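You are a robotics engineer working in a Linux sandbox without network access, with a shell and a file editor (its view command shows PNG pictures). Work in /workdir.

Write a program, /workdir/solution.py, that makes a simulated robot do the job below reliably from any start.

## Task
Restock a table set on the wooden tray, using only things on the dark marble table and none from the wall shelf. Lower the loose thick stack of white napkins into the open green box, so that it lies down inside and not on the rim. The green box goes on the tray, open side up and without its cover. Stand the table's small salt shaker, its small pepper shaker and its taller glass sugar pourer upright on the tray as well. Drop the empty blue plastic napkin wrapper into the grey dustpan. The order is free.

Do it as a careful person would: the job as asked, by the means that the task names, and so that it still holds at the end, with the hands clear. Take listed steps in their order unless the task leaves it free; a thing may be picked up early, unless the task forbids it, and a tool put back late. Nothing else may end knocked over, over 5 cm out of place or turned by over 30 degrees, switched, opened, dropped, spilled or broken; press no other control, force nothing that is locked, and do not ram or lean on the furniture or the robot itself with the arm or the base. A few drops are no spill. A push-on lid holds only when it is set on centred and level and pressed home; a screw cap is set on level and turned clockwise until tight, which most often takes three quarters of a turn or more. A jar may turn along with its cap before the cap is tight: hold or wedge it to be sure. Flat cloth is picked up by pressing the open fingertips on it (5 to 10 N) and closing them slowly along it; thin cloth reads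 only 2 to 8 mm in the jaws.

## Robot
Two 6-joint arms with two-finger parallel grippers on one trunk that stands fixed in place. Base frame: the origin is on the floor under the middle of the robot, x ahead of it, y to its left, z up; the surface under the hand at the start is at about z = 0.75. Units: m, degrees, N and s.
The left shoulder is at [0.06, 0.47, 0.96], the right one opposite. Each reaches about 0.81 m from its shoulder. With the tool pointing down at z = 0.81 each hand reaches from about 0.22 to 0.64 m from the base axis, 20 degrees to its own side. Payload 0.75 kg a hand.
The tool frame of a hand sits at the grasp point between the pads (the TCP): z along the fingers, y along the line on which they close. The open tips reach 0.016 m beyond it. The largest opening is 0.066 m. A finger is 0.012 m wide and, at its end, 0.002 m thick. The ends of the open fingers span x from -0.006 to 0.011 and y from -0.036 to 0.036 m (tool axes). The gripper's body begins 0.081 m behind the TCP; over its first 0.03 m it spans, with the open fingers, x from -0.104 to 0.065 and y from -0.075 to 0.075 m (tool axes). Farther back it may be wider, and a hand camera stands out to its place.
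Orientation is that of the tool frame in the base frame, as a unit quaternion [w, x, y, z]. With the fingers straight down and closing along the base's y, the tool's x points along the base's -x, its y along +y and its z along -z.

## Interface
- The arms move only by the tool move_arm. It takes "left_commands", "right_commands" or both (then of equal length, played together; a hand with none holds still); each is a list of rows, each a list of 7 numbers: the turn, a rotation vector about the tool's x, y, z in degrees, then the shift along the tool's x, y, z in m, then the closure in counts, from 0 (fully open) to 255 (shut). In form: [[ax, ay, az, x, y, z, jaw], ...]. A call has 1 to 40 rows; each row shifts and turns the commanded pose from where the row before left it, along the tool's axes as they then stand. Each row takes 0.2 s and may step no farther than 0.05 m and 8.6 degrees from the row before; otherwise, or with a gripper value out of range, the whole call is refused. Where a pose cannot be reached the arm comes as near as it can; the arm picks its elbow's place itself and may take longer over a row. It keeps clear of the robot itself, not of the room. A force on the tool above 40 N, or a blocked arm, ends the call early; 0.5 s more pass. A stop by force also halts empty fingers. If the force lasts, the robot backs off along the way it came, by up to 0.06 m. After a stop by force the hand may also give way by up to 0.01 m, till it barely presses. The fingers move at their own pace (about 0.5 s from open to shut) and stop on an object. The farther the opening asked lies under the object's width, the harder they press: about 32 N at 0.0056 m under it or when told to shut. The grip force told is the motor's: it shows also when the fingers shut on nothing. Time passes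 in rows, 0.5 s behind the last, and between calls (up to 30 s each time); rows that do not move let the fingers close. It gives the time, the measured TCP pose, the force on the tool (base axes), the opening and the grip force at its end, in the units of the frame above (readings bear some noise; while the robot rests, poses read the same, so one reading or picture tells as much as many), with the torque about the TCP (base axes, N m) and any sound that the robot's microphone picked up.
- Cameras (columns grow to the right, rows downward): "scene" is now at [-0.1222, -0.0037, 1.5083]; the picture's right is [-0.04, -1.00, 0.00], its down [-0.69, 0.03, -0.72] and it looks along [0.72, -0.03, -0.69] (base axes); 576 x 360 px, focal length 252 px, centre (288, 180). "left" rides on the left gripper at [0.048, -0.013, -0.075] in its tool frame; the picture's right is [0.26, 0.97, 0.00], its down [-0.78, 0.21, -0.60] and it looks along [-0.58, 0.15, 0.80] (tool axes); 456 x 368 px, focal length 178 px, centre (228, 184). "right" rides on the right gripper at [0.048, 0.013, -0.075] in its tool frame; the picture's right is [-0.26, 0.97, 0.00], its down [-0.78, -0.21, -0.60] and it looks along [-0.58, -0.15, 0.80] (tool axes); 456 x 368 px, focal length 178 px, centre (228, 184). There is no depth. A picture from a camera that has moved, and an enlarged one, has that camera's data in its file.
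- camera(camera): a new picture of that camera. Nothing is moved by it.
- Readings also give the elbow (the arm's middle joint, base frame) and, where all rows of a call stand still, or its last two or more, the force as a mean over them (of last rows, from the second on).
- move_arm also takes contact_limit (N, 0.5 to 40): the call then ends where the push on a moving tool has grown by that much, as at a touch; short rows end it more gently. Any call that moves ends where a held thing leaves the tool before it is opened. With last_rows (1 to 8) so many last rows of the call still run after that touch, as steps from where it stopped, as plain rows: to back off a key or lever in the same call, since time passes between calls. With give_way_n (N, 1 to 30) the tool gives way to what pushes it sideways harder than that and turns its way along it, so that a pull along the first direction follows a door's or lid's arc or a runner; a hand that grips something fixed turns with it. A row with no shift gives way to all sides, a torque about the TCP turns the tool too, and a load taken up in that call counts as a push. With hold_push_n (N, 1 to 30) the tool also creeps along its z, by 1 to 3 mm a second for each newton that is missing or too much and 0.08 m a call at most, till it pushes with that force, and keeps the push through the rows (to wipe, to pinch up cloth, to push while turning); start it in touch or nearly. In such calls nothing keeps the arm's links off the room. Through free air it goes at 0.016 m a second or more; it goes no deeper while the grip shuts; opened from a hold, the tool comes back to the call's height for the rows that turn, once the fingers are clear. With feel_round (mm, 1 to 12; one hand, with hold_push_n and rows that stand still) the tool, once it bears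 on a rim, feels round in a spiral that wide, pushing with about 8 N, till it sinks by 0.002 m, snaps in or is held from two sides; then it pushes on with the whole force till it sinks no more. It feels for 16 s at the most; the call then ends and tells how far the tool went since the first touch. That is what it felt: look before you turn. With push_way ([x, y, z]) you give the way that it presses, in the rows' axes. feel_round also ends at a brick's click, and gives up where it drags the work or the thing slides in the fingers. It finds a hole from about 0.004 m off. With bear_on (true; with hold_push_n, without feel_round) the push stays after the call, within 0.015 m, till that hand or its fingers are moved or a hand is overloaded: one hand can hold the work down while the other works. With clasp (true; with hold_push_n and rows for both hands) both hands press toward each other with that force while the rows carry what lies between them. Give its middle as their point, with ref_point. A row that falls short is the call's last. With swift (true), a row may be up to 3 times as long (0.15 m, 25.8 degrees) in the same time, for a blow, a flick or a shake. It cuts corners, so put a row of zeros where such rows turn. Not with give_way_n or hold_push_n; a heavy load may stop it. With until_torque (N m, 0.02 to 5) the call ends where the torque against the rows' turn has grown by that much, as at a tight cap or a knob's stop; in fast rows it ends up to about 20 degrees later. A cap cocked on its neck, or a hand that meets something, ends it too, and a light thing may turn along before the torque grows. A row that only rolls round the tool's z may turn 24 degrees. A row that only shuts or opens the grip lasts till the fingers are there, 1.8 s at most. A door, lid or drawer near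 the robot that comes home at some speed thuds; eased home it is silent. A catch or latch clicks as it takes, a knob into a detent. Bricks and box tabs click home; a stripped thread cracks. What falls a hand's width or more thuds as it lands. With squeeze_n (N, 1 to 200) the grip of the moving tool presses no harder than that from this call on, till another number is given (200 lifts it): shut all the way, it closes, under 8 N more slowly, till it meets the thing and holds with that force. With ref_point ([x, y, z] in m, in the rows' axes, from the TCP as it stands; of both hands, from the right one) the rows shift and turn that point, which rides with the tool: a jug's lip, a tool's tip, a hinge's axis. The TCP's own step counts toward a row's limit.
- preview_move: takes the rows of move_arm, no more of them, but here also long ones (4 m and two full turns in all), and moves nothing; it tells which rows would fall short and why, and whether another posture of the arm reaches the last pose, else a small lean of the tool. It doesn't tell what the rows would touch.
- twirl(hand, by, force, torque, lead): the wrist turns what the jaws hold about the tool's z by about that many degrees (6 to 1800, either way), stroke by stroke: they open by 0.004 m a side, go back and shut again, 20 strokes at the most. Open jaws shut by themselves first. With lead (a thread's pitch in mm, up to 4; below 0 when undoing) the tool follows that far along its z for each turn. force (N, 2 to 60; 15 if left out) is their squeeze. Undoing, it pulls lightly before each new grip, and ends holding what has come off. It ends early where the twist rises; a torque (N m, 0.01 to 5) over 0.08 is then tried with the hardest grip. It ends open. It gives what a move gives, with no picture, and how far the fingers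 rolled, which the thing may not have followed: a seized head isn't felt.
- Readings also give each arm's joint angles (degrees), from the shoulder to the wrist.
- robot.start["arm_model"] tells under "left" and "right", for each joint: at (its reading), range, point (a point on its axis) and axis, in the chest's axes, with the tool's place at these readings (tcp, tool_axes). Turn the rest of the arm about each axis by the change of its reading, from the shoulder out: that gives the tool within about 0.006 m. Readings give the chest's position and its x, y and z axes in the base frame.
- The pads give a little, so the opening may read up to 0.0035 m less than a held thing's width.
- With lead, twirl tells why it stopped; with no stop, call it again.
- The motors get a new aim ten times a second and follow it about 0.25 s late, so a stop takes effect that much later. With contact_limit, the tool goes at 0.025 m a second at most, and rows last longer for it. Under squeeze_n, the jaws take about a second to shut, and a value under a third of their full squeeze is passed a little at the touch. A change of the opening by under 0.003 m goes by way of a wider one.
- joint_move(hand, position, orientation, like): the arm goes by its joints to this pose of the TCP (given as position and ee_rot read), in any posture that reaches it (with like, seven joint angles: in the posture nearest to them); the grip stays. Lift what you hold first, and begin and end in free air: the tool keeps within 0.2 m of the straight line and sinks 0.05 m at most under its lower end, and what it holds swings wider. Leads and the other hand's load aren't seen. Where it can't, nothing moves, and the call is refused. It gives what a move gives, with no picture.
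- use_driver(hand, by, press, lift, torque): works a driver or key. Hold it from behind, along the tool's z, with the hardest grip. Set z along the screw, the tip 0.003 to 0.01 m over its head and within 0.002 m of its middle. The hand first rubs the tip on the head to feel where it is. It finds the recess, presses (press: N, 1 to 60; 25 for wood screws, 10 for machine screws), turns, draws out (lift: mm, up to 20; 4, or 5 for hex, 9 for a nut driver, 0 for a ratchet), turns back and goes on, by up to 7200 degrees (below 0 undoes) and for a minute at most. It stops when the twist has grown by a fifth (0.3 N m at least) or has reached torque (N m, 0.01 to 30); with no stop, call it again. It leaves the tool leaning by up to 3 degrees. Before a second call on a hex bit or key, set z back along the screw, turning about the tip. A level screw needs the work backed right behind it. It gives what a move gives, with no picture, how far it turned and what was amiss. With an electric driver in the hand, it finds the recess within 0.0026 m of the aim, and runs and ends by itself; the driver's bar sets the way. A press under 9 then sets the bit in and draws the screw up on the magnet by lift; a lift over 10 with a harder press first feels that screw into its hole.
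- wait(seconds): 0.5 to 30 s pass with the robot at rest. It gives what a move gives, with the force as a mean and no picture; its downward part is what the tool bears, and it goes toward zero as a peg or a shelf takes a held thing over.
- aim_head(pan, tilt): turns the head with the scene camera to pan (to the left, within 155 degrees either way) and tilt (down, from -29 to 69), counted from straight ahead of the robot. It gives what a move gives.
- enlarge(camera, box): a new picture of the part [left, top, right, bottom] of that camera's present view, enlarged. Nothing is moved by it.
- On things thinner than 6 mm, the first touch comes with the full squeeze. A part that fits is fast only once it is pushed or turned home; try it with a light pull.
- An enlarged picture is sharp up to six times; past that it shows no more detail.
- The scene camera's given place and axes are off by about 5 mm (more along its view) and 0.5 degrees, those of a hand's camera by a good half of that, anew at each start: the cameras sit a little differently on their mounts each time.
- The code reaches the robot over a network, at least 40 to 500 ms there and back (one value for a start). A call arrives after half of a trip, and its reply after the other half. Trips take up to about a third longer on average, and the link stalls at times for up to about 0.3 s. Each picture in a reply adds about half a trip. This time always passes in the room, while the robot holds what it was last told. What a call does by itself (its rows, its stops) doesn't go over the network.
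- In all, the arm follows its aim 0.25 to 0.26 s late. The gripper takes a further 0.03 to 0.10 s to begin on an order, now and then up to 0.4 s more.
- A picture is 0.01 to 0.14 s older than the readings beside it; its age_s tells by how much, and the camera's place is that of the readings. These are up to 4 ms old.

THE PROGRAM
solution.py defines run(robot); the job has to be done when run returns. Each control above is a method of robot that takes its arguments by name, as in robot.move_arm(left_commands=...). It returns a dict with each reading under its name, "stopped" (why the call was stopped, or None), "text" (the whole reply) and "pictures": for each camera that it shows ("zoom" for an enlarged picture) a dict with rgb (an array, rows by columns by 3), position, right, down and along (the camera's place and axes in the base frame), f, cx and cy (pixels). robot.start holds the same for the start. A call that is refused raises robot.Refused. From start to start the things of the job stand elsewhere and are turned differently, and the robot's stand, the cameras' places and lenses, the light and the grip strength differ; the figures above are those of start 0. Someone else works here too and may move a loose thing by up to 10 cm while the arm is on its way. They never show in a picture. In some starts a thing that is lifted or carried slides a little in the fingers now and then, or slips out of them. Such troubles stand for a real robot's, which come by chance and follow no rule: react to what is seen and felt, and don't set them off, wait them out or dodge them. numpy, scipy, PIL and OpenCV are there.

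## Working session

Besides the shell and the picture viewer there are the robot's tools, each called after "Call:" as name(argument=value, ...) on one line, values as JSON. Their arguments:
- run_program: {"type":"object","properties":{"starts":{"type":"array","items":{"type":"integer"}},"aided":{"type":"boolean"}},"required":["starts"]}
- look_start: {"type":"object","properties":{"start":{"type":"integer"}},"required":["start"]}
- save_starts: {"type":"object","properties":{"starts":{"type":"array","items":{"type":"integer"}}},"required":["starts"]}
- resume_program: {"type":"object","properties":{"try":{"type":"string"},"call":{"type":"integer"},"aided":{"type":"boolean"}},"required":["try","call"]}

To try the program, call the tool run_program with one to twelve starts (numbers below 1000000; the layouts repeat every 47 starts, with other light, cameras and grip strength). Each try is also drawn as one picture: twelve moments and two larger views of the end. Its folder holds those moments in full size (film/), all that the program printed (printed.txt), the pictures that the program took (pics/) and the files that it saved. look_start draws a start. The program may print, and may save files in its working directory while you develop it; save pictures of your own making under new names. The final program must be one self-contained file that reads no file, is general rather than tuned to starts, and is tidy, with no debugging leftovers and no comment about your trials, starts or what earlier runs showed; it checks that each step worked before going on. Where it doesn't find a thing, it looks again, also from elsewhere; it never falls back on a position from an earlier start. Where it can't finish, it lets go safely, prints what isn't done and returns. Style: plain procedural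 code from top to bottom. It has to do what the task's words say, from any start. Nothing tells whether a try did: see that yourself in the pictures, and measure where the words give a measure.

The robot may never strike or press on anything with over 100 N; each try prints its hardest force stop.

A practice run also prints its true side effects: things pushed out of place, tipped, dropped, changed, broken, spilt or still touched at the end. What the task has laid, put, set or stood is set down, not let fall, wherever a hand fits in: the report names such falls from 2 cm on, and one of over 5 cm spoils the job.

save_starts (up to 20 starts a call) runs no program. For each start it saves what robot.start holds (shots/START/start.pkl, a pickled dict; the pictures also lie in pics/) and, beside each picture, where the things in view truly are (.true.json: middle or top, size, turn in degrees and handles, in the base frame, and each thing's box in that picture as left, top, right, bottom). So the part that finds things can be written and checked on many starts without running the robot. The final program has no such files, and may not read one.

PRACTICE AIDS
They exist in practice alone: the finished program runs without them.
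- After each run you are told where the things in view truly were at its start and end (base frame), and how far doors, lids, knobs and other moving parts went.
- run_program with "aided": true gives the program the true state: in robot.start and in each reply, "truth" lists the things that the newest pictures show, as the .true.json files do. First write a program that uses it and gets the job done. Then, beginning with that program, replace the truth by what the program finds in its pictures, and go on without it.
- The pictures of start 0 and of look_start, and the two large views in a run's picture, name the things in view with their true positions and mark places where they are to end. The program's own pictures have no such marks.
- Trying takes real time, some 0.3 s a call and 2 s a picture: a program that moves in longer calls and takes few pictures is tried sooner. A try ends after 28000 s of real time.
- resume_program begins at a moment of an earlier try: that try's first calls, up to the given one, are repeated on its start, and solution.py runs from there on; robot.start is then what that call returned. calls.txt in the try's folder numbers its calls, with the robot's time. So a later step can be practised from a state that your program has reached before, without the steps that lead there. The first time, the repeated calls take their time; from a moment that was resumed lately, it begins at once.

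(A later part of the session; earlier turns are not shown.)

```bash
cd /workdir; cat dev/act.py
```

```text
# ------------------------------------------------------------ looking around
def travel(hand, p, R, step=0.04, lowest=0.0, opening=None):
    """Go over the things on the table to a tool pose. Returns why it stopped, if it did."""
    return follow(hand, route(hand, np.asarray(p, float), R, step, lowest), opening)


def park(hand):
    """Take a hand out of the head camera's view, with its arm in the usual posture."""
    home = np.array([0.22, 0.49 * SIDE[hand], 1.06])
    if arms[hand]["turned over"]:
        robot = state["robot"]
        shift(hand, UP * max(1.05 - tool_pose(hand)[0][2], 0))
        with suppress(robot.Refused):
            note(robot.joint_move(hand=hand, position=home.tolist(), orientation=[0, 0, 1, 0],
                                  like=robot.start[hand + "_joint angles"]))
        log("STOP unwound")  # DEV
    if np.linalg.norm(tool_pose(hand)[0] - home) > 0.03:
        travel(hand, home, pointing(0), lowest=0.95, opening=FULL_OPENING)


def take_over(hand):
    """Get the other arm out of this one's way."""
    park("left" if hand == "right" else "right")


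def hide(view, points):
    """Mark the part of a picture that a convex thing covers as hidden."""
    hull = cv2.convexHull(np.clip(project(view, points), -9999, 9999).astype(np.int32))
    return dict(view, hidden=cv2.fillConvexPoly(view["hidden"].astype(np.uint8), hull, 1) > 0)


def head_view(point, radius=0.2, loads=True):
    """An enlarged head-camera picture around a point, with the arms and what they hold marked as hidden."""
    view = close_view(point, radius)
    link = cuboid(0.07, 0.07, -0.035, 0.035)
    for hand, arm in arms.items():
        (p, R), joints = tool_pose(hand), forward(hand, arm["q"])[3]
        parts = [finger_points(arm["opening"], 1), finger_points(arm["opening"], -1), GRIPPER_BODY]
        if loads and len(arm["load"]):
            parts.append(arm["load"] + 0.3 * (arm["load"] - arm["load"].mean(0)))
        for part in parts:
            view = hide(view, p + part @ R.T)
        for k in (1, 2):
            view = hide(view, np.r_[joints[k] + link, joints[k + 1] + link])
    return view


def find(name, view):
    """Look for a thing in a picture and note where it is. Says whether it was found."""
    if name not in JARS:
        found = find_wrapper(view) if name == "wrapper" else find_block(view, name)
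    elif name in things:
        found = find_jar(view, name, things[name].get("tilt", 0))
    else:
        found = find_jar(view, name, 0) or find_jar(view, name, FALLEN)
    devfound(name, found, view)  # DEV
    if found:
        things[name] = found
    return bool(found)


def glance(name):
    """Look for a thing about where it was last seen, from the head and from a hand that is near it."""
    p = things[name]["p"]
    near = [hand_view(hand) for hand in SIDE if np.linalg.norm(tool_pose(hand)[0] - p) < 0.25]
    if name in JARS:
        return any(find(name, view) for view in near) or find(name, head_view(p + UP * 0.06))
    return find(name, head_view(p + UP * 0.03)) or any(find(name, view) for view in near)


def unmoved(name, slack=0.012):
    """Whether a thing is still to be seen where it was."""
    before = things[name]
    return glance(name) and np.linalg.norm(things[name]["p"] - before["p"]) < slack


def look_again(name):
    """Find a thing and all the known ones anew, since a mishap may have moved them. Says whether that one was seen."""
    for hand in SIDE:
        park(hand)
    view = from_head(table_view())
    lost = {other: things.pop(other) for other in (*JARS, name) if other in things}
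    # The shakers look alike, so the one that is not in question claims its place first.
    for other in sorted(FINDABLE, key=lambda other: other == name and JARS.get(name) is SHAKER):
        if other == name or other in things or other in lost:
            find(other, view)
    seen = name in things
    things.update({other: thing for other, thing in lost.items() if other not in things})
    return seen


def search(name):
    """Look for a thing where it was, then all over the table from the head, then from both hands."""
    if name in things and glance(name):
        return True
    for hand in SIDE:
        park(hand)
    if name in things and glance(name) or look_again(name):
        return True
    last, found = things.pop(name, None), []
    for hand, side in SIDE.items():
        for x, y in ((0.24, 0.35), (0.42, 0.35), (0.42, 0.12), (0.24, 0.12)):
            travel(hand, [x, y * side, 1.0], pointing(0))
            if find(name, hand_view(hand)):
                found.append(things.pop(name))
        park(hand)
    if found or last:
        things[name] = max(found, key=lambda thing: thing["score"], default=last)
    return bool(found)


def survey():
    """Map the table and find the things on it with the head camera."""
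    note(state["robot"].aim_head(pan=0, tilt=50))
    for hand in SIDE:
        park(hand)
    view = table_view()
    state["table colour"] = marble_colour(view)
    tray = find_block(from_head(view), "tray")
    if tray:
        any_height = (0.1, 0.1, 0.02, 0, 0, 1)
        state["head error"] = fit_block(from_head(view), "tray", tray["p"], tray["yaw"], any_height, 0.015)["lift"]
        log("head error", state["head error"], tray["score"])  # DEV
    view = from_head(view)
    state["marble"], bare, _ = marble_pattern(view, view["hidden"])
    state["bare"], state["first view"] = bare > 0, view
    things["deck"] = {"p": UP * TABLE, "yaw": 0}
    for name in FINDABLE:
        find(name, view)
    devsave("survey", view)  # DEV


def calibrate(hand):
    """Find out how an arm's readings differ from the truth."""
    side = SIDE[hand]
    views = []
    for x, y, yaw, lean in ((0.33, 0.10, -60, 0), (0.33, 0.27, 20, -15), (0.42, 0.40, -10, 10)):
        move(hand, [x, y * side, 0.98], pointing(np.radians(yaw * side), np.radians(lean)), step=0.04)
        views.append(picture(hand))
    find_mount(hand, views + [state["robot"].start["pictures"][hand]])
    for view in views[::-1]:
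        locate(hand, view)


# ------------------------------------------------------- holding, letting go
def grip(hand, least, most, rows=4, squeeze=200):
    """Shut the jaws. Says whether something of about the right width is in them."""
    set_jaws(hand, 0, rows, squeeze_n=squeeze)
    return least < arms[hand]["opening"] < most


def holding(hand):
    return arms[hand]["opening"] > 0.0006


def let_go(hand, opening, back=0.09):
    """Open the jaws and draw the hand back and up."""
    set_jaws(hand, opening, 4)
    p, R = tool_pose(hand)
    away = UP - R[:, 2]
    move(hand, p + back * away / np.linalg.norm(away), R, step=0.015)


def hold_as(hand, name, held):
    """Note that a thing is in a hand, in that pose."""
    things.pop(name, None)
    ring = footprint(name, np.zeros(3), 0)
    arms[hand]["load"] = held[0] + np.r_[ring, ring + UP * SOLIDS[name][0][5]] @ held[1].T


def leave(hand, name, held):
    """Note that a held thing now stands under the hand."""
    at, axes = tool_pose(hand)
    things[name] = {"p": floor_under(at + axes @ held[0]), "yaw": yaw_of(axes @ held[1])}
    arms[hand]["load"] = NOTHING


def carry(hand, goal, holder):
    """Take a held thing to the tool pose `goal()` over its holder, even if that is moved. Says if it got there."""
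    lowest = tool_pose(hand)[0][2] + 0.03
    for _ in range(4):
        stopped = travel(hand, *goal(), 0.025, lowest)
        if not holding(hand):
            return False
        before = things[holder]["p"]
        if not stopped and (not glance(holder) or np.linalg.norm(things[holder]["p"] - before) < 0.012):
            return holding(hand)
    return False


def set_down(hand, p, R):
    """Lower the tool to a pose and a little beyond it, till what it holds bears on something. Says if it got down."""
    for allowed in (0.002, 0.012, 0.012):
        stopped = move(hand, p - UP * 0.003, R, step=0.005)
        bears = stopped or arms[hand]["force"][2] > 15
        if tool_pose(hand)[0][2] - p[2] < (0.012 if bears else allowed):
            return holding(hand)
        if bears:
            break
    return False


def lower_load(hand):
    """Lower what a hand holds straight down till it bears on something."""
    p, R = tool_pose(hand)
    set_down(hand, p - UP * ((p + arms[hand]["load"] @ R.T)[:, 2].min() - TABLE), R)


def release(hand):
    """Set down whatever a hand may still hold, and let go of it."""
    if len(arms[hand]["load"]):
        lower_load(hand)
        arms[hand]["load"] = NOTHING
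    if arms[hand]["jaw"]:
        let_go(hand, FULL_OPENING)


def put_back(hand, p, R):
    """Set down what the hand still holds where it was picked up or, if it can't get there, right where it is."""
    if holding(hand):
        stopped = travel(hand, p + UP * 0.03, R, 0.025, tool_pose(hand)[0][2] + 0.01)
        if (stopped or not set_down(hand, p, R)) and holding(hand):
            lower_load(hand)


def put_on_tray(hand, name, held, spot, turn, opening):
    """Carry a gripped thing to a spot on the tray, turned so far from the tray's own heading, and set it down."""
    def over(height):
        return tool_for((on_tray(*spot) + UP * height, rot_z(things["tray"]["yaw"] + turn)), held)

    start = tool_pose(hand)
    state["set down"].discard(name)
    hold_as(hand, name, held)
    arrived = carry(hand, lambda: over(0.062), "tray")
    if arrived:
        move(hand, *over(0.045), step=0.012, within=0.002)
    if arrived and holding(hand) and set_down(hand, *over(0)):
        state["set down"].add(name)
    else:
        put_back(hand, *start)
    leave(hand, name, held)
    let_go(hand, opening)


# --------------------------------------------------------------- the wrapper
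def wrapper_in_pan():
    pan = things["dustpan"]
    x, y, _ = (things["wrapper"]["p"] - pan["p"]) @ rot_z(pan["yaw"])
    log("wrapper in pan", round(x * 1000), round(y * 1000))  # DEV
    return -0.04 < x < 0.055 and abs(y) < 0.05


def over_dustpan(hand, offset, R):
    """Take the wrapper to just over the dustpan, leaning the hand out if that is far. Says whether it got there."""
    glance("dustpan")
    pan = things["dustpan"]
    p = pan["p"] + 0.002 * heading(pan["yaw"]) + offset
    axis = np.cross(heading(bearing(hand, p)), UP)
    tilts = [from_vector(axis * lean) @ R for lean in np.radians(np.arange(0, 41, 4))]
    R = next((tilted for tilted in tilts if strain(hand, p + UP * 0.1, tilted) < 4), tilts[-1])
    if strain(hand, p + UP * 0.045, R) > 10 or all(move(hand, p + UP * 0.1, R, step=0.02) for _ in range(2)):
        return False
    move(hand, p + UP * 0.045, R, step=0.012)
    return True


def drop_wrapper(attempt):
    """Pinch the wrapper up from the table and let it fall into the dustpan."""
    hand, wrapper = "left", things["wrapper"]
    take_over(hand)
    offset, turn = (([-0.024, 0.022, 0], -5), ([-0.055, 0.005, 0], 80))[attempt % 2]
    offset = rot_z(wrapper["yaw"]) @ offset + UP * 0.018
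    p, R = wrapper["p"] + offset, pointing(wrap(wrapper["yaw"] + np.radians(turn) + 0.7, np.pi) - 0.7)
    if travel(hand, p + UP * 0.1, R, opening=FULL_OPENING) or not unmoved("wrapper", 0.025):
        return
    if move(hand, p + UP * 0.05, R, within=0.003) or not unmoved("wrapper", 0.025):
        return
    move(hand, p, R, step=0.008)
    if grip(hand, 0.0003, 0.03, 10) and not move(hand, p + UP * 0.1, R, step=0.015):
        if not over_dustpan(hand, offset, R) and arms[hand]["opening"] > 0.0002:
            travel(hand, p + UP * 0.02, R, 0.02, p[2] + 0.1)
    things["wrapper"]["p"] = floor_under(tool_pose(hand)[0] - offset)
    let_go(hand, FULL_OPENING, 0.12)
    park(hand)


# ------------------------------------------------------ shakers and the pourer
def stand_jar(name):
    """Take a shaker or the pourer by its cap and stand it on the tray."""
    hand = "right"
    take_over(hand)
    effort, spot, lean, yaw, end_yaw = plan_jar(hand, name)
    log("plan", name, round(effort, 1), np.degrees([lean, yaw, end_yaw]))  # DEV
    p, R = jar_grip(name, things[name]["p"], yaw, lean)
    if effort > 25 or travel(hand, p - 0.1 * R[:, 2], R, opening=FULL_OPENING) or not unmoved(name):
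        return
    p, R = jar_grip(name, things[name]["p"], yaw, lean)
    if move(hand, p - 0.045 * R[:, 2], R, step=0.015, within=0.003) or not unmoved(name):
        return
    p, R = jar_grip(name, things[name]["p"], yaw, lean)
    move(hand, p - 0.038 * R[:, 2], R, within=0.002)
    width = 2 * JARS[name][1, 0]
    if move(hand, p, R, step=0.008, within=0.003) or not grip(hand, width - 0.008, width + 0.01):
        return let_go(hand, FULL_OPENING)
    foot, axes = in_tool(hand, (things[name]["p"], rot_z(yaw)))
    turn = end_yaw - things["tray"]["yaw"]
    put_on_tray(hand, name, (foot * [1, 0, 1], axes), spot, turn, min(width + 0.02, FULL_OPENING))


def raise_jar(name):
    """Pinch a fallen jar's cap lightly and draw it up till the jar hangs upright, then set it down."""
    effort, hand, R = plan_raising(name)
    log("plan raising", name, round(effort, 1), hand, np.degrees(things[name]["yaw"]), R[:, 2], R[:, 1])  # DEV
    take_over(hand)
    width = 2 * JARS[name][1, 0]
    opening = min(width + 0.022, FULL_OPENING)
    arc = raising(name, R)
    if effort > 25 or travel(hand, arc[0][0] - 0.08 * R[:, 2], R, opening=opening):
        return
    hand_view(hand)
    move(hand, arc[0][0] - 0.04 * R[:, 2], R, step=0.015, within=0.002)
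    if not move(hand, *arc[0], step=0.005) and grip(hand, width - 0.008, width + 0.012, 12, LIGHT_SQUEEZE[name]):
        top = arc[-1][0] + UP * 0.003
        if not follow(hand, arc[1:]) and not move(hand, top + UP * 0.009, R, step=0.004) and set_down(hand, top, R):
            things[name] = {"p": floor_under(top), "yaw": 0}
            state["set down"].add(name)
    devshot("raised", things[name]["p"])  # DEV
    let_go(hand, opening)


# ----------------------------------------------------------------- the stack
def stack_lies_in_box():
    """Look into the box. Says whether the napkins lie down inside it."""
    view = head_view(things["box"]["p"] + UP * 0.04, 0.11)
    state["overhang"] = overhang(view)
    log("overhang", state["overhang"]); devsave("in box", view); devstack("check")  # DEV
    if state["overhang"] is None:
        return False
    things.pop("stack", None)
    return state["overhang"] < 0


def pinch_stack(hand, roll, yaw):
    """Pinch the stack's edge between its side and its top. Returns its pose in the hand, or None."""
    def pinch(opening, back, up):
        along = nearest_quarter(things["stack"]["yaw"], yaw)
        return edge_grip(things["stack"]["p"] - heading(along) * back + UP * up, along, roll, opening)

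    if travel(hand, *pinch(PINCH_OPEN, 0.018, 0.05), opening=PINCH_OPEN) or not unmoved("stack"):
        return None
    if move(hand, *pinch(PINCH_OPEN, 0.018, 0.016), step=0.015, within=0.002) or not unmoved("stack"):
        return None
    if not any(move(hand, *pinch(PINCH_OPEN, back, 0.003), step=0.005) for back in (0.018, 0)):
        move(hand, *pinch(PINCH_TOUCH, 0, 0), step=0.002, opening=PINCH_TOUCH)
        if grip(hand, 0.012, 0.03):
            return in_tool(hand, (things["stack"]["p"], rot_z(nearest_quarter(things["stack"]["yaw"], yaw))))
    return let_go(hand, PINCH_OPEN)


def measure_stack(hand, held):
    """The held stack's pose in the hand, from its bright top in the hand's camera and its outline in the head's.

    The box is looked at, too."""
    near = hand_view(hand)
    at, axes = tool_pose(hand)
    R = axes @ held[1]
    middle = at + axes @ held[0] + 0.017 * R[:, 2]
    far = head_view(middle - UP * 0.03, 0.13, loads=False)
    shape = BLOCKS["stack"][0] - UP * 0.017
    top, grey = shape[1::2], colours(near).mean(0)
    white = np.percentile(sample(grey, project(near, middle + top * [0.6, 0.6, 1] @ R.T)), 70)
    middle, R, score = fit_outline([(near, ramp(grey / white, 0.6, 0.9), top), (far, tint(far, "stack"), shape)],
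                                   middle, R, np.array([0.008] * 3 + [0.15] * 3), 0.015)
    find("box", hide(far, middle + 1.08 * shape @ R.T))
    devair(hand, held, [near, far], middle, R, score)  # DEV
    return in_tool(hand, (middle - 0.017 * R[:, 2], R)) if score > 0.4 else held


def lower_stack():
    """Pinch the stack by an edge and lower it into the box, far end first."""
    def dipped(gap, height):
        return tool_for(stack_in_box(nearest_quarter(things["box"]["yaw"], state["dip"]), gap, height), held)

    hand = "left"
    take_over(hand)
    effort, roll, yaw, state["dip"] = plan_stack()
    log("plan stack", round(effort, 1), np.degrees([roll, yaw, state["dip"]]))  # DEV
    held = pinch_stack(hand, roll, yaw) if effort < 25 else None
    if held is None:
        return
    devstack("gripped")  # DEV
    shift(hand, way_out(hand) + UP * 0.004, step=0.008)
    start = tool_pose(hand)
    hold_as(hand, "stack", held)
    ready = False
    if carry(hand, lambda: dipped(0.07, 0.085), "box"):
        held = measure_stack(hand, held)
        for _ in range(3):
            p, R = dipped(0.008, 0.074)
            move(hand, p, R, step=0.015, within=0.003)
            held = measure_stack(hand, held)
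            ready = holding(hand) and np.linalg.norm(dipped(0.008, 0.074)[0] - p) < 0.006
            if ready or not holding(hand):
                break
    if not ready:
        put_back(hand, *start)
        leave(hand, "stack", held)
        return let_go(hand, PINCH_OPEN)
    move(hand, *dipped(0.008, 0.068), step=0.005, within=0.0015)
    devstack("over")  # DEV
    for gap, height in ((0.006, 0.023), (-0.002, 0.02), (-0.002, 0.002)):
        if move(hand, *dipped(gap, height), step=0.004):
            break
        devstack(f"{gap} {height}")  # DEV
    leave(hand, "stack", held)
    p, R = tool_pose(hand)
    p = p + R[:, 1] * np.sign(R[2, 1]) * 0.004
    move(hand, p, R, step=0.001, opening=PINCH_TOUCH)
    devstack("opened")  # DEV
    move(hand, p - 0.09 * R[:, 2], R, step=0.01)


def press_stack():
    """Press the high end of the stack down into the box with the fingertips."""
    hand, box = "left", things["box"]
    take_over(hand)
    yaw = nearest_quarter(box["yaw"], state.get("dip", -np.pi / 2))
    R = pointing(yaw, np.radians(10))
    p = box["p"] - heading(yaw) * 0.034 + UP * 0.052
    if travel(hand, p + UP * 0.06, R, opening=0.03) or not unmoved("box"):
        return
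    move(hand, p + UP * 0.05, R, within=0.002)
    move(hand, p + heading(yaw) * 0.004, R, step=0.005)
    devstack("pressed")  # DEV
    move(hand, p + UP * 0.1 - heading(yaw) * 0.03, R, step=0.015)


# ------------------------------------------------------------------- the box
def box_on_tray():
    tray = things["tray"]
    edge = (footprint("box", things["box"]["p"], things["box"]["yaw"]) - tray["p"]) @ rot_z(tray["yaw"])
    return "box" in state["set down"] and np.all(np.abs(edge[:, :2]) < [0.12, 0.17])


def move_box():
    """Take the box by one wall and set it on the tray."""
    plan = plan_box()
    if plan is None or plan[0] > 30:
        return
    _, hand, side, lean, yaw, spot, turn = plan
    log("plan box", round(plan[0], 1), hand, side, np.degrees([lean, yaw, turn + things["tray"]["yaw"]]), spot)  # DEV
    take_over(hand)
    p, R = wall_grip(things["box"]["p"], yaw, side, lean)
    if travel(hand, p + UP * 0.06, R, opening=0.03) or not unmoved("box"):
        return
    if move(hand, p + UP * 0.027, R, step=0.015, within=0.002) or not unmoved("box"):
        return
    yaw = nearest_quarter(things["box"]["yaw"], yaw)
    p, R = wall_grip(things["box"]["p"], yaw, side, lean)
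    if move(hand, p, R, step=0.008, within=0.002) or not grip(hand, 0.0006, 0.008):
        return let_go(hand, 0.025)
    put_on_tray(hand, "box", in_tool(hand, (things["box"]["p"], rot_z(yaw))), spot, turn, 0.025)
    park(hand)


# ------------------------------------------------------------------- the job
# For each thing: what has to be found for it, and the step in words.
STEPS = {
    "wrapper": (("dustpan", "wrapper"), "drop the wrapper into the dustpan"),
    "pourer": (("tray", "pourer"), "stand the sugar pourer on the tray"),
    "salt": (("tray", "salt"), "stand the salt shaker on the tray"),
    "pepper": (("tray", "pepper"), "stand the pepper shaker on the tray"),
    "stack": (("box",), "lay the napkins into the green box"),
    "box": (("tray", "box"), "set the green box on the tray"),
}


def is_done(name):
    if name in JARS:
        return name in state["set down"] and is_on_tray(name)
    return {"wrapper": wrapper_in_pan, "stack": stack_lies_in_box, "box": box_on_tray}[name]()


def work_on(name, attempt):
    """Take the next step that a thing needs."""
    log("=====", name, attempt)  # DEV
    if name == "wrapper":
        drop_wrapper(attempt)
    elif name in JARS and things[name].get("tilt"):
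        raise_jar(name)
    elif name in JARS:
        stand_jar(name)
    elif name == "box":
        move_box()
    elif state["overhang"] is not None:
        press_stack()
    elif search("stack"):
        lower_stack()


def finish(name, attempts):
    """Look, and work on a thing till it is seen to be where it belongs. Says whether it is."""
    for attempt in range(attempts + 1):
        if not all(search(needed) for needed in STEPS[name][0]):
            return False
        if is_done(name):
            return True
        if attempt == attempts:
            return False
        if attempt:
            look_again(name)
        state["untouched"] = False
        try:
            work_on(name, attempt)
        except state["robot"].Refused as refusal:
            print("A move was refused:", refusal)
            for hand in SIDE:
                release(hand)


def run(robot):
    """Look round, then go through the steps till a whole pass finds nothing more to do."""
    begin(robot)
    survey()
    for hand in ("right", "left"):
        take_over(hand)
        calibrate(hand)
    for name in FINDABLE:
        if name not in things:
            search(name)
    for attempts in (5, 3, 2, 0):
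        state["untouched"] = True
        missing = [name for name in DEV.get("jobs", STEPS) if not finish(name, attempts)]
        for hand in SIDE:
            park(hand)
        if state["untouched"]:
            break
        log("FINAL")  # DEV
    print("Not done: " + "; ".join(STEPS[name][1] for name in missing) if missing else "All done.")
    devend()  # DEV
```

```bash
cd /workdir; cat dev/see.py
```

```text
# ------------------------------------------------------------ finding things
def cuboid(length, width, low, high, ahead=0.0):
    return np.array([[ahead + x * length / 2, y * width / 2, z] for x in (-1, 1) for y in (-1, 1) for z in (low, high)])


def ramp(values, low, high):
    return np.clip((values - low) / (high - low), 0, 1)


# Each thing's corners about the middle of its foot, the turn after which it looks the same, and how much of its
# outline has to be seen.
BLOCKS = {
    "stack": (cuboid(0.103, 0.103, 0, 0.034), np.pi / 2, 0.55),
    "box": (cuboid(0.116, 0.116, 0, 0.06), np.pi / 2, 0.45),
    "cover": (cuboid(0.11, 0.11, 0, 0.006), np.pi / 2, 0.5),
    "cream box": (np.r_[cuboid(0.119, 0.119, 0, 0.005), cuboid(0.116, 0.116, 0, 0.065)], np.pi / 2, 0.45),
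    "tray": (np.r_[cuboid(0.26, 0.36, 0, 0.042), cuboid(0.08, 0.36, 0, 0.062)], np.pi, 0.5),
    "dustpan": (np.r_[cuboid(0.002, 0.245, 0, 0.004, 0.087), cuboid(0.05, 0.237, 0, 0.05, -0.058)], 2 * np.pi, 0.35),
}
# Radius and height of a jar's rings: its crown, the top and foot of its cap's band, the shoulder and foot of its glass,
# and the top and foot of its filling.
SHAKER = np.array([[10, 86], [16.3, 80], [16.3, 67], [17.5, 55], [21, 2], [16.5, 50], [16.5, 6]]) / 1000
POURER = np.array([[14, 133], [27, 124.5], [27, 112.5], [29.5, 95], [33.5, 2], [27.5, 82], [27.5, 6]]) / 1000
JARS = {"pourer": POURER, "salt": SHAKER, "pepper": SHAKER}
FALLEN = np.radians(93)
FINDABLE = ("tray", "dustpan", "stack", "box", "cream box", "wrapper", *JARS)
TINTS = {
    "stack": lambda r, g, b: ramp(np.minimum(r, b), 1.3, 2.1) * ramp(g / r, 1.16, 1.06),
    "box": lambda r, g, b: ramp(g / r, 1.06, 1.2) * ramp(g / b, 0.92, 1.0),
    "cream box": lambda r, g, b: ramp(r, 1.15, 1.5) * ramp(r / b, 0.97, 1.04) * ramp(r / g, 1.3, 1.2),
    "tray": lambda r, g, b: ramp(r / b, 1.2, 1.8),
    "dustpan": lambda r, g, b: ramp(b / r, 1.07, 1.12) * ramp(b / r, 1.4, 1.25) * ramp(g, 0.7, 1.0) * ramp(g, 2.7, 2.3),
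    "wrapper": lambda r, g, b: ramp(b / r, 1.3, 1.7),
    "not wood": lambda r, g, b: ramp(g / r, 0.85, 1.05),
    "yellow": lambda r, g, b: ramp(r / b, 1.3, 1.6) * ramp(r, 1.15, 1.45) * ramp(r / g, 1.0, 1.1),
}


def colours(view):
    """A picture's red, green and blue as multiples of the marble's. Overexposed red counts as the highest of them."""
    if "colours" not in view:
        smooth = cv2.GaussianBlur(view["rgb"].astype(np.float32), (0, 0), 0.8)
        ratios = np.moveaxis((smooth + 4) / (view.get("table", state["table colour"]) + 4), -1, 0).astype(np.float32)
        ratios[0] = np.where(smooth[..., 0] > 246, ratios.max(0), ratios[0])
        view["colours"] = ratios
    return view["colours"]


def tint(view, name):
    """How much each pixel has the colour of a thing, from 0 to 1."""
    if name not in view:
        view[name] = TINTS[name](*colours(view))
    return view[name]


def in_sight(view, pixels):
    """Which pixels lie in a picture and are not marked as hidden."""
    height, width = view["rgb"].shape[:2]
    inside = np.all((pixels > 1) & (pixels < [width - 1, height - 1]), -1)
    if "hidden" in view:
        u, v = np.moveaxis(np.where(inside[..., None], pixels, 0).astype(int), -1, 0)
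        inside &= ~view["hidden"][v, u]
    return inside


def outline(view, corners, p, R, count=90):
    """Points of a convex thing that lie on its outline in a picture, and the outward directions there."""
    pixels = project(view, p + corners @ R.T)
    ring = cv2.convexHull(pixels.astype(np.float32), returnPoints=False)[:, 0]
    a, b = ring, np.roll(ring, -1)
    ends = np.r_[0, np.cumsum(np.linalg.norm(corners[b] - corners[a], axis=1))]
    s = (np.arange(count) + 0.5) / count * ends[-1]
    k = np.searchsorted(ends, s) - 1
    points = corners[a[k]] + (corners[b[k]] - corners[a[k]]) * ((s - ends[k]) / np.diff(ends)[k])[:, None]
    along = pixels[b[k]] - pixels[a[k]]
    return points, along[:, ::-1] * [1, -1] / np.linalg.norm(along, axis=1, keepdims=True)


def fit_outline(looks, p, R, spread, reach):
    """Move a thing, within about `spread` (shift, turn), till its outline meets the edges in some tinted pictures.

    Each look is a view, its tinted picture and the corners of what is tinted. Colours bleed a little beyond an edge;
    by how much is fitted as well. Returns the thing's place, its axes and the share of its outline on an edge."""
    def posed(x):
        return p + x[:3] * spread[:3], from_vector(x[3:6] * spread[3:]) @ R

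    def gaps(x):
        at, axes = posed(x)
        return np.concatenate([np.sum((project(view, at + points @ axes.T) - edge) * way, 1)
                               for view, points, edge, way in matches]) + x[6] * 0.0005

    x = np.zeros(7)
    for search in (reach, reach * 0.6, reach * 0.3, 0.006, 0.005):
        at, axes = posed(x)
        matches, visible = [], 0
        for view, image, corners in looks:
            points, out = outline(view, corners, at, axes)
            scale = view["f"] / np.linalg.norm(at + points @ axes.T - view["position"], axis=1, keepdims=True)
            pixels = project(view, at + points @ axes.T)
            probes = pixels[:, None] + (np.linspace(-1.3, 1.3, 53) * search * scale)[..., None] * out[:, None]
            sums = np.cumsum(sample(image, probes), 1)
            steps = (2 * sums[:, 6:-6] - sums[:, :-12] - sums[:, 12:]) / 6
            seen = in_sight(view, probes)
            steps *= seen[:, :-12] & seen[:, 6:-6] & seen[:, 12:]
            best = (steps * (1 - 0.3 * np.linspace(-1, 1, 41) ** 2)).argmax(1)
            good = steps[np.arange(len(best)), best] > 0.3
            edge = (probes[np.arange(len(best)), best + 6] + probes[np.arange(len(best)), best + 7]) / 2
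            matches.append((view, points[good], edge[good], (out / scale)[good]))
            visible += max(in_sight(view, pixels).sum(), len(best) / 2)
        x = least_squares(lambda x: np.r_[np.arctan(gaps(x) / (search / 3)), x], x, max_nfev=15).x
    return *posed(x), np.sum(np.abs(gaps(x)) < 0.0025) / visible


def blobs(view, image, z, width):
    """The patches of a tinted picture that are at least so wide on the map, each as its points at the level z."""
    flat = (cv2.blur(top_down(view, image, z), (3, 3)) > 0.5).astype(np.uint8)
    disc = cv2.getStructuringElement(cv2.MORPH_ELLIPSE, (int(width / MAP_STEP) | 1,) * 2)
    count, labels = cv2.connectedComponents(cv2.morphologyEx(flat, cv2.MORPH_OPEN, disc))
    return [map_points(np.argwhere(labels == k), z) for k in range(1, count)]


def yaw_of(R):
    return np.arctan2(R[1, 0], R[0, 0])


def fit_block(view, name, p, yaw, spread=(0.1, 0.1, 0.001, 0, 0, 1), reach=0.03):
    """Fit a thing that stands at the level of p to a picture."""
    corners, period, _ = BLOCKS[name]
    colour = {"cover": "box", "box": "not wood" if p[2] > TABLE + 0.005 else "box"}.get(name, name)
    at, R, score = fit_outline([(view, tint(view, colour), corners)], p, rot_z(yaw), np.array(spread), reach)
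    return {"p": cast(view, project(view, at), p[2]), "yaw": wrap(yaw_of(R), period), "score": score,
            "lift": at[2] - p[2]}


def fit_patch(view, name, patch):
    """The best fit of a thing to a patch of its colour."""
    corners, period, _ = BLOCKS[name]
    p = np.r_[cast(view, project(view, patch.mean(0)), TABLE + corners[:, 2].max() / 2)[:2], TABLE]
    if name == "box":
        p = floor_under(p)
    fits = [fit_block(view, name, p, yaw) for yaw in np.arange(0, period - 0.01, np.pi / 6)]
    best = max(fits, key=lambda fit: fit["score"])
    return fit_block(view, name, best["p"], best["yaw"], reach=0.012)


def find_block(view, name):
    """The stack, a box, the tray or the dustpan as it stands, or None. Where it was last seen is tried first."""
    corners, _, needed = BLOCKS[name]
    best, last = None, things.get(name)
    if last:
        fit = fit_block(view, name, last["p"], last["yaw"], (0.003, 0.003, 0.001, 0, 0, 0.05), 0.012)
        if fit["score"] > needed:
            best, needed = fit, fit["score"] + 0.15
    needed, size = max(needed, 0.5), np.ptp(corners, axis=0)[:2]
    for width in (0.02, 0.06) if needed < 1 else ():
        for patch in blobs(view, tint(view, name), TABLE + corners[:, 2].max() / 2, width):
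            near = not last or np.linalg.norm(patch.mean(0) - last["p"]) < 0.2
            if near and 0.15 < len(patch) * MAP_STEP**2 / size.prod() < 2.6:
                fit = fit_patch(view, name, patch)
                if TABLE_EDGE + size.min() / 2 < fit["p"][0] < FAR_LIMIT and fit["score"] > needed:
                    if name != "box" or fit["score"] > fit_patch(view, "cover", patch)["score"]:
                        best, needed = fit, fit["score"]
        if best:
            break
    return best


def find_wrapper(view):
    """The middle of the wrapper, and the heading from its blue end to its yellow-edged mouth, or None."""
    level = TABLE + 0.014
    patches = blobs(view, tint(view, "wrapper"), level, 0.012)
    if not patches:
        return None
    largest = max(patches, key=len).mean(0)
    blue = np.concatenate([patch for patch in patches if np.linalg.norm(patch.mean(0) - largest) < 0.13])
    if len(blue) * MAP_STEP**2 < 0.004:
        return None
    m = cv2.moments(cv2.convexHull(blue[:, :2].astype(np.float32)))
    middle = np.array([m["m10"] / m["m00"], m["m01"] / m["m00"], TABLE])
    yaw = np.arctan2(2 * m["mu11"], m["mu20"] - m["mu02"]) / 2 + np.pi / 2
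    yellow = map_points(np.argwhere(top_down(view, tint(view, "yellow"), level) > 0.5))
    ahead, aside, _ = ((yellow[distances(yellow, ("wrapper", "dustpan")) > 0.04] - middle) @ rot_z(yaw)).T
    if np.sign(ahead[(np.abs(aside) < 0.08) & (np.abs(np.abs(ahead) - 0.085) < 0.045)]).sum() < 0:
        yaw -= np.pi
    return {"p": middle + 0.037 * heading(yaw), "yaw": yaw, "score": 1}


def edge_field(view, blur):
    """Each pixel's edge as a complex number: twice the angle of its normal, and from 0 to 1 how clear it is."""
    if ("edges", blur) not in view:
        slopes = np.array([cv2.Sobel(c, -1, 1, 0) + 1j * cv2.Sobel(c, -1, 0, 1) for c in np.log(colours(view))]) / 8
        square = (slopes**2).mean(0)
        parts = cv2.GaussianBlur(np.dstack([square.real, square.imag, (np.abs(slopes) ** 2).mean(0)]), (0, 0), blur)
        view["edges", blur] = (parts[..., 0] + 1j * parts[..., 1]) / (parts[..., 2] + 0.0004)
    return view["edges", blur]


def shades(view, points):
    """The logarithms of a picture's colours where some points show in it, and 0 where they don't."""
    pixels = project(view, points)
    return np.log([sample(channel, pixels) for channel in colours(view)]) * in_sight(view, pixels)


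def wrong_colours(view, name, filling, cap, fallen):
    """How much the colours at some rows of points on a jar's filling and cap speak against its being there."""
    light, by_head = shades(view, filling), "table" not in view
    if not fallen:
        green = light[1, ..., 1]
        off = green + 0.25 * by_head * (green != 0) if name == "pepper" else -green
        return (0.4 if by_head else 0.1) * ramp(off.mean(1), 0.1, 0.35)
    if name == "pepper":
        right = ramp(light[1], 0.7, 0.5) * (ramp(np.abs(light[0] - light[2] - 0.16), 0.16, 0.1) if by_head else 1)
    else:
        right = ramp(light.min(0), 0.2, 0.5)
    no_cap = 0
    if by_head:
        changes = [np.abs(shades(view, part) - shades(state["first view"], part)).max(0) for part in (filling, cap)]
        right *= ramp(changes[0], 0.06, 0.15)
        no_cap = ramp(ramp(changes[1], 0.12, 0.3).mean((1, 2)), 0.6, 0.1)
    # A highlight may cover one point of each row.
    return 0.3 * (1 - np.sort(right)[..., 1:].mean((1, 2))) + 0.25 * no_cap


def jar_score(view, name, middles, yaw, tilt, blur):
    """How well a jar at each of some places, tipped so far toward `yaw`, explains a picture: 1 at the most."""
    rings, axis = JARS[name], heading(yaw) * np.sin(tilt) + UP * np.cos(tilt)
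    feet = middles + np.sin(tilt) * (UP * rings[4, 0] - heading(yaw) * rings[0, 1] / 2)
    height = ((view["position"] - feet) @ axis)[:, None]
    toward = view["position"] - feet - height * axis
    distance = np.linalg.norm(toward, axis=1, keepdims=True)
    frames = np.stack([toward / distance, np.cross(axis, toward / distance), np.broadcast_to(axis, feet.shape)], 1)

    near = np.radians(np.linspace(-70, 70, 6))
    arcs = [(ring, a) for ring in rings[1:] for a in near]
    arcs += [(rings[k], np.pi + 1.15 * a) for k, n in ((0, 6), (1, 12)) for a in np.linspace(near[0], near[-1], n)]
    walls = [(rings[k] + (rings[k + 1] - rings[k]) * (i + 0.5) / count, side)
             for k, count in ((1, 3), (3, 6), (5, 6)) for i in range(count) for side in (1, -1)]
    radius, z = np.array([ring for ring, _ in arcs + walls]).T
    on_wall = np.arange(len(z)) >= len(arcs)
    angle = np.array([a for _, a in arcs + walls]) * np.where(on_wall, np.arccos(np.minimum(radius / distance, 1)), 1)
    x, y = radius * np.cos(angle), radius * np.sin(angle)
    points = feet[:, None] + np.stack([x, y, z + 0 * x], -1) @ frames
    pixels = project(view, points)
    along = np.where(on_wall[:, None], 0.02 * UP, np.stack([-y, x, 0 * x], -1))
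    way = (project(view, points + 0.05 * along @ frames) - pixels) @ [1, 1j] + 1e-9
    share = (rings[1, 1] - z) / (height - z)
    behind_cap = (z <= rings[3, 1]) & (height > rings[1, 1]) \
        & (np.hypot(x + share * (distance - x), y - share * y) < rings[1, 0] - 0.001)
    seen = in_sight(view, pixels) & ~behind_cap
    u, v = np.moveaxis(np.where(seen[..., None], pixels, 0).astype(int), -1, 0)
    fit = -(edge_field(view, blur)[v, u] * np.conj(way) / way).real * seen

    filling, cap = (feet[:, None, None] + np.array([[r * heading(a) + UP * h for a in (-0.7, 0, 0.7)] for r, h in rows])
                    @ frames[:, None] for rows in (rings[5] * [[1, 0.25], [1, 0.5], [1, 0.75]], rings[:3]))
    return fit.sum(1) / np.maximum(seen.sum(1), 0.7 * len(z)) - wrong_colours(view, name, filling, cap, tilt)


def find_jar(view, name, tilt):
    """A shaker or the pourer, upright or fallen, or None. Near where it was last seen, if it was."""
    def grid(low, high, step):
        xy = np.mgrid[low[0]:high[0]:step, low[1]:high[1]:step].reshape(2, -1).T
        return floor_under(np.c_[xy, np.zeros(len(xy))])

    if tilt:
        reach, step, blur, height, room, candidates = 0.03, 0.006, 3, 0.02, 0.012, 6
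        yaws, turns = np.radians(np.arange(0, 360, 10)), np.radians(np.arange(-8, 9, 2))
        if name in things:
            yaws = things[name]["yaw"] + yaws[:5] - yaws[2]
    else:
        reach, step, blur, height, room, candidates = 0.13, 0.004, 2, JARS[name][1, 1], 0.005, 4
        yaws = turns = np.zeros(1)
    last, reach = (things[name]["p"], reach) if name in things else (UP * TABLE, 1)
    places = grid(np.maximum(last - reach, [TABLE_EDGE, -0.7, 0]), np.minimum(last + reach, [FAR_LIMIT, 0.4, 0]), step)
    places = places[in_sight(view, project(view, places + UP * height))
                    & (distances(places + UP * 0.03, (name, "wrapper")) > room)]
    if not len(places):
        return None
    parts = np.array_split(places, len(places) // 2000 + 1)
    scores = np.array([np.concatenate([jar_score(view, name, part, yaw, tilt, blur) for part in parts])
                       for yaw in yaws])
    found = []
    for _ in range(candidates):
        i, k = np.unravel_index(scores.argmax(), scores.shape)
        scores[np.ix_(np.abs(wrap(yaws - yaws[i])) < 0.5, np.linalg.norm(places - places[k], axis=1) < 0.015)] = -1
        fine = grid(places[k] - 0.007, places[k] + 0.007, 0.0008)
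        elsewhere = ramp(np.linalg.norm(fine - last, axis=1), 0.012, 0.02)
        for yaw in yaws[i] + turns:
            close = jar_score(view, name, fine, yaw, tilt, 1) - 0.06 * elsewhere
            found.append({"p": fine[close.argmax()], "yaw": yaw, "tilt": tilt, "score": close.max()})
    best = max(found, key=lambda f: f["score"])
    log("   jar score", name, round(tilt), round(best["score"], 2))  # DEV
    needed = (0.25 if tilt else 0.43) if "table" not in view or tilt and name in things else 0.46
    return best if best["score"] > needed else None


def overhang(view):
    """How far the napkins seem to reach beyond the box's walls: 0 or less if they lie down, None if it is empty."""
    box = things["box"]
    for patch in blobs(view, tint(view, "stack"), box["p"][2] + 0.037, 0.01):
        out = np.abs((patch - box["p"]) @ rot_z(box["yaw"]))[:, :2].max(1)
        if np.sum(out < 0.05) * MAP_STEP**2 > 0.002:
            return np.percentile(out, 99) - 0.058
    return None
```

```bash
cd /workdir; for f in core plan see act; do echo "=== $f"; diff dev/v1/$f.py dev/$f.py; done; cat dev/final.py dev/mk.sh dev/t_elbow.py dev/t_flip.py dev/t_lyset.py
```

```text
=== core
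23a24
> NEARLY_STRAIGHT = np.radians(64)  # the elbow's reading
191c192
< def follow(hand, poses, opening=None, **options):
---
> def play(hand, poses, opening):
206c207
<         stopped = note(state["robot"].move_arm(**{hand + "_commands": rows[:40]}, **options))
---
>         stopped = note(state["robot"].move_arm(**{hand + "_commands": rows[:40]}))
219a221,237
> def follow(hand, poses, opening=None):
>     """Go through a list of true tool poses. Returns why it stopped, if it did.
> 
>     A nearly straight arm reads its joints' friction as a great force. After a stop in such a posture it goes on, unless
>     it is about to arrive or has been stopped at the same place before."""
>     last = np.full(3, np.inf)
>     for _ in range(5):
>         stopped = play(hand, poses, opening)
>         at = tool_pose(hand)[0]
>         gaps = [np.linalg.norm(p - at) for p, _ in poses]
>         doubtful = stopped and "force" in stopped and arms[hand]["q"][2] < NEARLY_STRAIGHT
>         if not doubtful or gaps[-1] < 0.015 or np.linalg.norm(at - last) < 0.003:
>             break
>         poses, last = poses[np.argmin(gaps):], at
>     return stopped
> 
> 
246c264
< def move(hand, p, R=None, step=0.03, within=None, opening=None, **options):
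---
> def move(hand, p, R=None, step=0.03, within=None, opening=None):
252c270
<         stopped = follow(hand, line(hand, tool_pose(hand), (p, R), step), opening, **options)
---
>         stopped = follow(hand, line(hand, tool_pose(hand), (p, R), step), opening)
=== plan
185,186c185,186
< def jar_spot(name):
<     """A spot on the tray for a jar that leaves room, nearer to the right arm, for those to come, and for the box."""
---
> def jar_spots(name):
>     """A jar's best spots on the tray, each with the cost of the room that it leaves for the other jars and the box."""
200c200,202
<     return spots[sets[total.argmin(), -1]]
---
>     # The jar takes the farthest spot of a set, so that the hand need not reach over it later.
>     costs = [total[sets[:, -1] == k].min(initial=np.inf) - total.min() for k in range(len(spots))]
>     return [(2.5 * costs[k], spots[k]) for k in np.argsort(costs)[:6]]
209,210c211,212
< def plan_jar(hand, name, target):
<     """The cost, the hand's lean, and its headings for picking a jar up and for setting it down."""
---
> def plan_jar(hand, name):
>     """The cost, the spot on the tray, the hand's lean, and its headings for picking a jar up and setting it down."""
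213c215,217
<         return max(cost(hand, p, R, opening, (name,)), cost(hand, p - 0.07 * R[:, 2], R, opening, (name,), 0))
---
>         stretch = 4 * ramp(NEARLY_STRAIGHT - inverse(hand, p + UP * 0.06, R)[2], 0, np.radians(20))
>         return stretch + max(cost(hand, p - back * R[:, 2], R, opening, (name,), lift)
>                              for back, lift in ((0, 0.06), (0.07, 0)))
219,220c223,224
<     options = []
<     for lean in np.radians([0, 10, 20, 30, 40, 50]):
---
>     spots, options = jar_spots(name), []
>     for lean in np.radians(np.arange(0, 61, 10)):
222,224c226,229
<         place, place_yaw = best_heading(target, lean, 2 * JARS[name][1, 0] + 0.02)
<         options.append((pick + place + 2 * lean, lean, pick_yaw, place_yaw))
<     return min(options)
---
>         for cramped, spot in spots:
>             place, place_yaw = best_heading(on_tray(*spot), lean, 2 * JARS[name][1, 0] + 0.02)
>             options.append((pick + place + cramped + 2 * lean, spot, lean, pick_yaw, place_yaw))
>     return min(options, key=lambda option: option[0])
=== see
207c207
<     """How much the colours at some points of a jar's filling and cap speak against its being there."""
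---
>     """How much the colours at some rows of points on a jar's filling and cap speak against its being there."""
210c210,211
<         off = light[1] + 0.25 * by_head * (light[1] != 0) if name == "pepper" else -light[1]
---
>         green = light[1, ..., 1]
>         off = green + 0.25 * by_head * (green != 0) if name == "pepper" else -green
216,219c217,223
<     if not by_head:
<         return 0.3 * (1 - right.mean(1))
<     changes = [np.abs(shades(view, part) - shades(state["first view"], part)).max(0) for part in (filling, cap)]
<     return 0.3 * (1 - (right * ramp(changes[0], 0.06, 0.15)).mean(1)) + 0.2 * ramp(changes[1].max(1), 0.3, 0.1)
---
>     no_cap = 0
>     if by_head:
>         changes = [np.abs(shades(view, part) - shades(state["first view"], part)).max(0) for part in (filling, cap)]
>         right *= ramp(changes[0], 0.06, 0.15)
>         no_cap = ramp(ramp(changes[1], 0.12, 0.3).mean((1, 2)), 0.6, 0.1)
>     # A highlight may cover one point of each row.
>     return 0.3 * (1 - np.sort(right)[..., 1:].mean((1, 2))) + 0.25 * no_cap
251,252c255,256
<     filling = feet[:, None] + np.array([rings[5] * [1, k] for k in (0.25, 0.5, 0.75)]) @ frames[:, ::2]
<     cap = feet[:, None] + np.linspace(rings[1], rings[2], 3) @ frames[:, ::2]
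---
>     filling, cap = (feet[:, None, None] + np.array([[r * heading(a) + UP * h for a in (-0.7, 0, 0.7)] for r, h in rows])
>                     @ frames[:, None] for rows in (rings[5] * [[1, 0.25], [1, 0.5], [1, 0.75]], rings[:3]))
=== act
205,206c205,206
< def release(hand):
<     """Lower whatever a hand may still hold straight down, and let go of it."""
---
> def lower_load(hand):
>     """Lower what a hand holds straight down till it bears on something."""
207a208,212
>     set_down(hand, p - UP * ((p + arms[hand]["load"] @ R.T)[:, 2].min() - TABLE), R)
> 
> 
> def release(hand):
>     """Set down whatever a hand may still hold, and let go of it."""
209c214
<         set_down(hand, p - UP * ((p + arms[hand]["load"] @ R.T)[:, 2].min() - TABLE), R)
---
>         lower_load(hand)
216c221
<     """Set down what the hand still holds where it was picked up."""
---
>     """Set down what the hand still holds where it was picked up or, if it can't get there, right where it is."""
218,219c223,225
<         travel(hand, p + UP * 0.03, R, 0.025, tool_pose(hand)[0][2] + 0.01)
<         set_down(hand, p, R)
---
>         stopped = travel(hand, p + UP * 0.03, R, 0.025, tool_pose(hand)[0][2] + 0.01)
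>         if (stopped or not set_down(hand, p, R)) and holding(hand):
>             lower_load(hand)
286c292
<     hand, spot = "right", jar_spot(name)
---
>     hand = "right"
288c294
<     effort, lean, yaw, end_yaw = plan_jar(hand, name, on_tray(*spot))
---
>     effort, spot, lean, yaw, end_yaw = plan_jar(hand, name)
import re
src=''.join(open(f'/workdir/dev/{n}.py').read() for n in ('core','see','plan','act'))
src=''.join(l for l in src.splitlines(True) if not l.rstrip().endswith('# DEV'))
src=re.sub(r'devnote\((state\["robot"\]\.\w+\(.*\))\)\["pictures"\]',r'\1["pictures"]',src)
src=src.replace('DEV.get("jobs", STEPS)','STEPS')
assert not re.search(r'\bdev\w*|DEV|\blog\(',src.replace('np.log(','')),re.findall(r'.*(?:\bdev\w*|DEV).*',src)
open('/workdir/solution.py','w').write(src)
import ast
tree=ast.parse(src)
names=[n.name for n in tree.body if isinstance(n,ast.FunctionDef)]+[t.id for n in tree.body if isinstance(n,ast.Assign) for x in n.targets for t in ast.walk(x) if isinstance(t,ast.Name)]
print('unused',[n for n in names if len(re.findall(r'\b'+n+r'\b',src))<2],'lines',src.count('\n'),'longest',max(map(len,src.splitlines())))
#!/bin/bash
cd /workdir; cat dev/core.py dev/see.py dev/plan.py dev/act.py dev/devlib.py "$@" > solution.py; python3 -m py_compile solution.py && echo ok
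import sys,glob,json,time
SRC=sys.argv[1]
for f in ('core','see','plan'): exec(open(f'/workdir/{SRC}/{f}.py').read())
np.set_printoptions(precision=1,suppress=True,linewidth=200)
D=lambda a:int(round(np.degrees(wrap(a))))
src=open('/workdir/dev/t_plan.py').read(); exec(src[src.index('def layout'):src.index('def one')])
def elbow(h,p,R): return D(inverse(h,p,R)[2])
def one(s):
    layout(s); out=f'{s:2d} '; es=[]; cs=[]
    del things['wrapper']
    for n in JARS:
        t0=time.time(); c,spot,l,a,b=plan_jar('right',n); out+=f'{time.time()-t0:.1f}s '
        e=elbow('right',*jar_grip(n,on_tray(*spot)+UP*.062,b,l)); es.append(e); cs.append(c)
        out+=f'{n[:2]} c{c:4.1f} l{D(l):2d} e{e:3d} r{reach_to("right",on_tray(*spot)):.2f} pk{D(a-bearing("right",things[n]["p"])):4d}| '; things[n]={'p':on_tray(*spot),'yaw':0}
    c,r,a,b=plan_stack(); del things['stack']; cs.append(c)
    c,h,side,l,a,spot,turn=plan_box(); c-=10*reach_to("left",on_tray(*spot)); cs.append(c)
    e=elbow(h,*wall_grip(on_tray(*spot)+UP*.062,turn+things['tray']['yaw'],side,l)); es.append(e)
    out+=f'box {h[0]} c{c:.1f} l{D(l)} e{e}'
    P=[things[n]['p'] for n in JARS]; g=min(np.linalg.norm(P[i]-P[j]) for i,j in((0,1),(0,2),(1,2)))*1000
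    return out+f' gap {g:.0f}',es,cs
if __name__=='__main__':
    from multiprocessing import Pool
    o=Pool(2).map(one,range(30))
    if len(sys.argv)>2:
        for x in o: print(x[0])
    e=np.array([x[1] for x in o]); c=np.array([x[2] for x in o]); print('elbow mean',e.mean(0),'min',e.min(0),'n<56',(e<56).sum(0),'cost mean',c.mean(0),'max',c.max(0))
# every fallen-jar picture: best fit near the true place, and the best one turned end for end
exec(open('/workdir/dev/off.py').read())
from multiprocessing import Pool
S=pickle.load(open('/tmp/lyset.pkl','rb'))
for a in sys.argv[1:]:
    if a.endswith('.py'): exec(open(a).read())
seen=set(); idx=[]
for i,s in enumerate(S):
    key=(s['run'],s['name'],tuple(s['c'].round(2)),s['kind'],s['view']['rgb'].shape,round(s['view']['f']/400))
    if key in seen or s['tag'] in('dropped',) or s['run']=='035_start486': continue
    seen.add(key); idx.append(i)
def one(i):
    s=S[i]; v=dict(s['view']); state['table colour']=s['colour']; state['first view']=dict(s['first']); name=s['name']; foot=s['c']*[1,1,0]
    things.clear(); things.update(s['things']); things.pop(name,None)
    g=np.mgrid[-.045:.045:.002,-.045:.045:.002].reshape(2,-1).T; P=floor_under(foot+np.c_[g,0*g[:,0]])
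    yaws=np.radians(np.arange(0,360,6)); sc=np.array([jar_score(v,name,P,y,FALLEN,1.5) for y in yaws])
    near=np.linalg.norm(g,axis=1)<.013
    a,k=np.unravel_index((sc*near).argmax(),sc.shape)
    other=np.abs(wrap(yaws-yaws[a]))>.6
    b,m=np.unravel_index((sc*other[:,None]).argmax(),sc.shape)
    im=v['rgb'][...,::-1].copy()
    for (aa,kk,col) in((b,m,(0,0,255)),(a,k,(0,255,0))):
        u=project(v,P[kk]+UP*.02+np.outer([0,.035],heading(yaws[aa]))).astype(int); cv2.arrowedLine(im,tuple(u[0]),tuple(u[1]),col,1)
    u=project(v,s['c']).astype(int); r=int(.085*v['f']/np.linalg.norm(s['c']-v['position']))
    im=cv2.copyMakeBorder(im,r,r,r,r,0)[max(u[1],0):u[1]+2*r,max(u[0],0):u[0]+2*r].copy(); im=cv2.resize(im,(200,200)); cv2.putText(im,f'{i} {sc[a,k]:.2f} {sc[b,m]:.2f}',(2,14),0,.5,(0,255,255))
    return (i,s['run'],name,s['kind'],sc[a,k],sc[b,m],round(np.degrees(wrap(yaws[b]-yaws[a])))),im
with Pool(2) as P_: R=P_.map(one,idx)
for kind in('head','hand'):
    for n in JARS:
        r=[x[0] for x in R if x[0][3]==kind and x[0][2]==n]
        print(kind,n,' '.join(f'{x[0]}:{x[4]:.2f}/{x[5]:.2f}'+'!'*int(x[4]<x[5]+.04) for x in r))
sheet([x[1] for x in R if x[0][3]=='head' and x[0][2]=='pepper']+[x[1] for x in R if x[0][3]=='head' and x[0][2]!='pepper'],9,200,200)
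exec(open('/workdir/dev/off.py').read())
import glob
S=[]
for d in sorted(glob.glob('runs/021_start15/views.pkl')+glob.glob('runs/02[2-9]*/views.pkl')+glob.glob('runs/0[345]*/views.pkl')):
    rs=load(d[:-10]); first=[r for r in rs if r['tag']=='survey'][0]['views'][0]
    for r in rs:
        for name in JARS:
            t=r['truth'].get(NAME[name])
            if t is None or not 80<t.get('tilt',0)<100: continue
            if r['tag'] not in ('spot '+name,'end','dropped','survey'): continue
            v=r['views'][0]; c=np.array(t['centre'])
            if not in_sight(v,project(v,c[None]))[0]: continue
            S.append(dict(run=d.split('/')[1],n=r['n'],tag=r['tag'],name=name,view=v,first=first,colour=r['colour'],things=r['things'],c=c,kind='hand' if 'table' in v else 'head',t=t))
pickle.dump(S,open('/tmp/lyset.pkl','wb'))
for i,s in enumerate(S): print(i,s['run'],s['n'],s['tag'],s['name'],s['kind'],s['c'],s['t'].get('yaw'),s['t']['tilt'],s['view']['rgb'].shape[:2],round(s['view']['f']))
```

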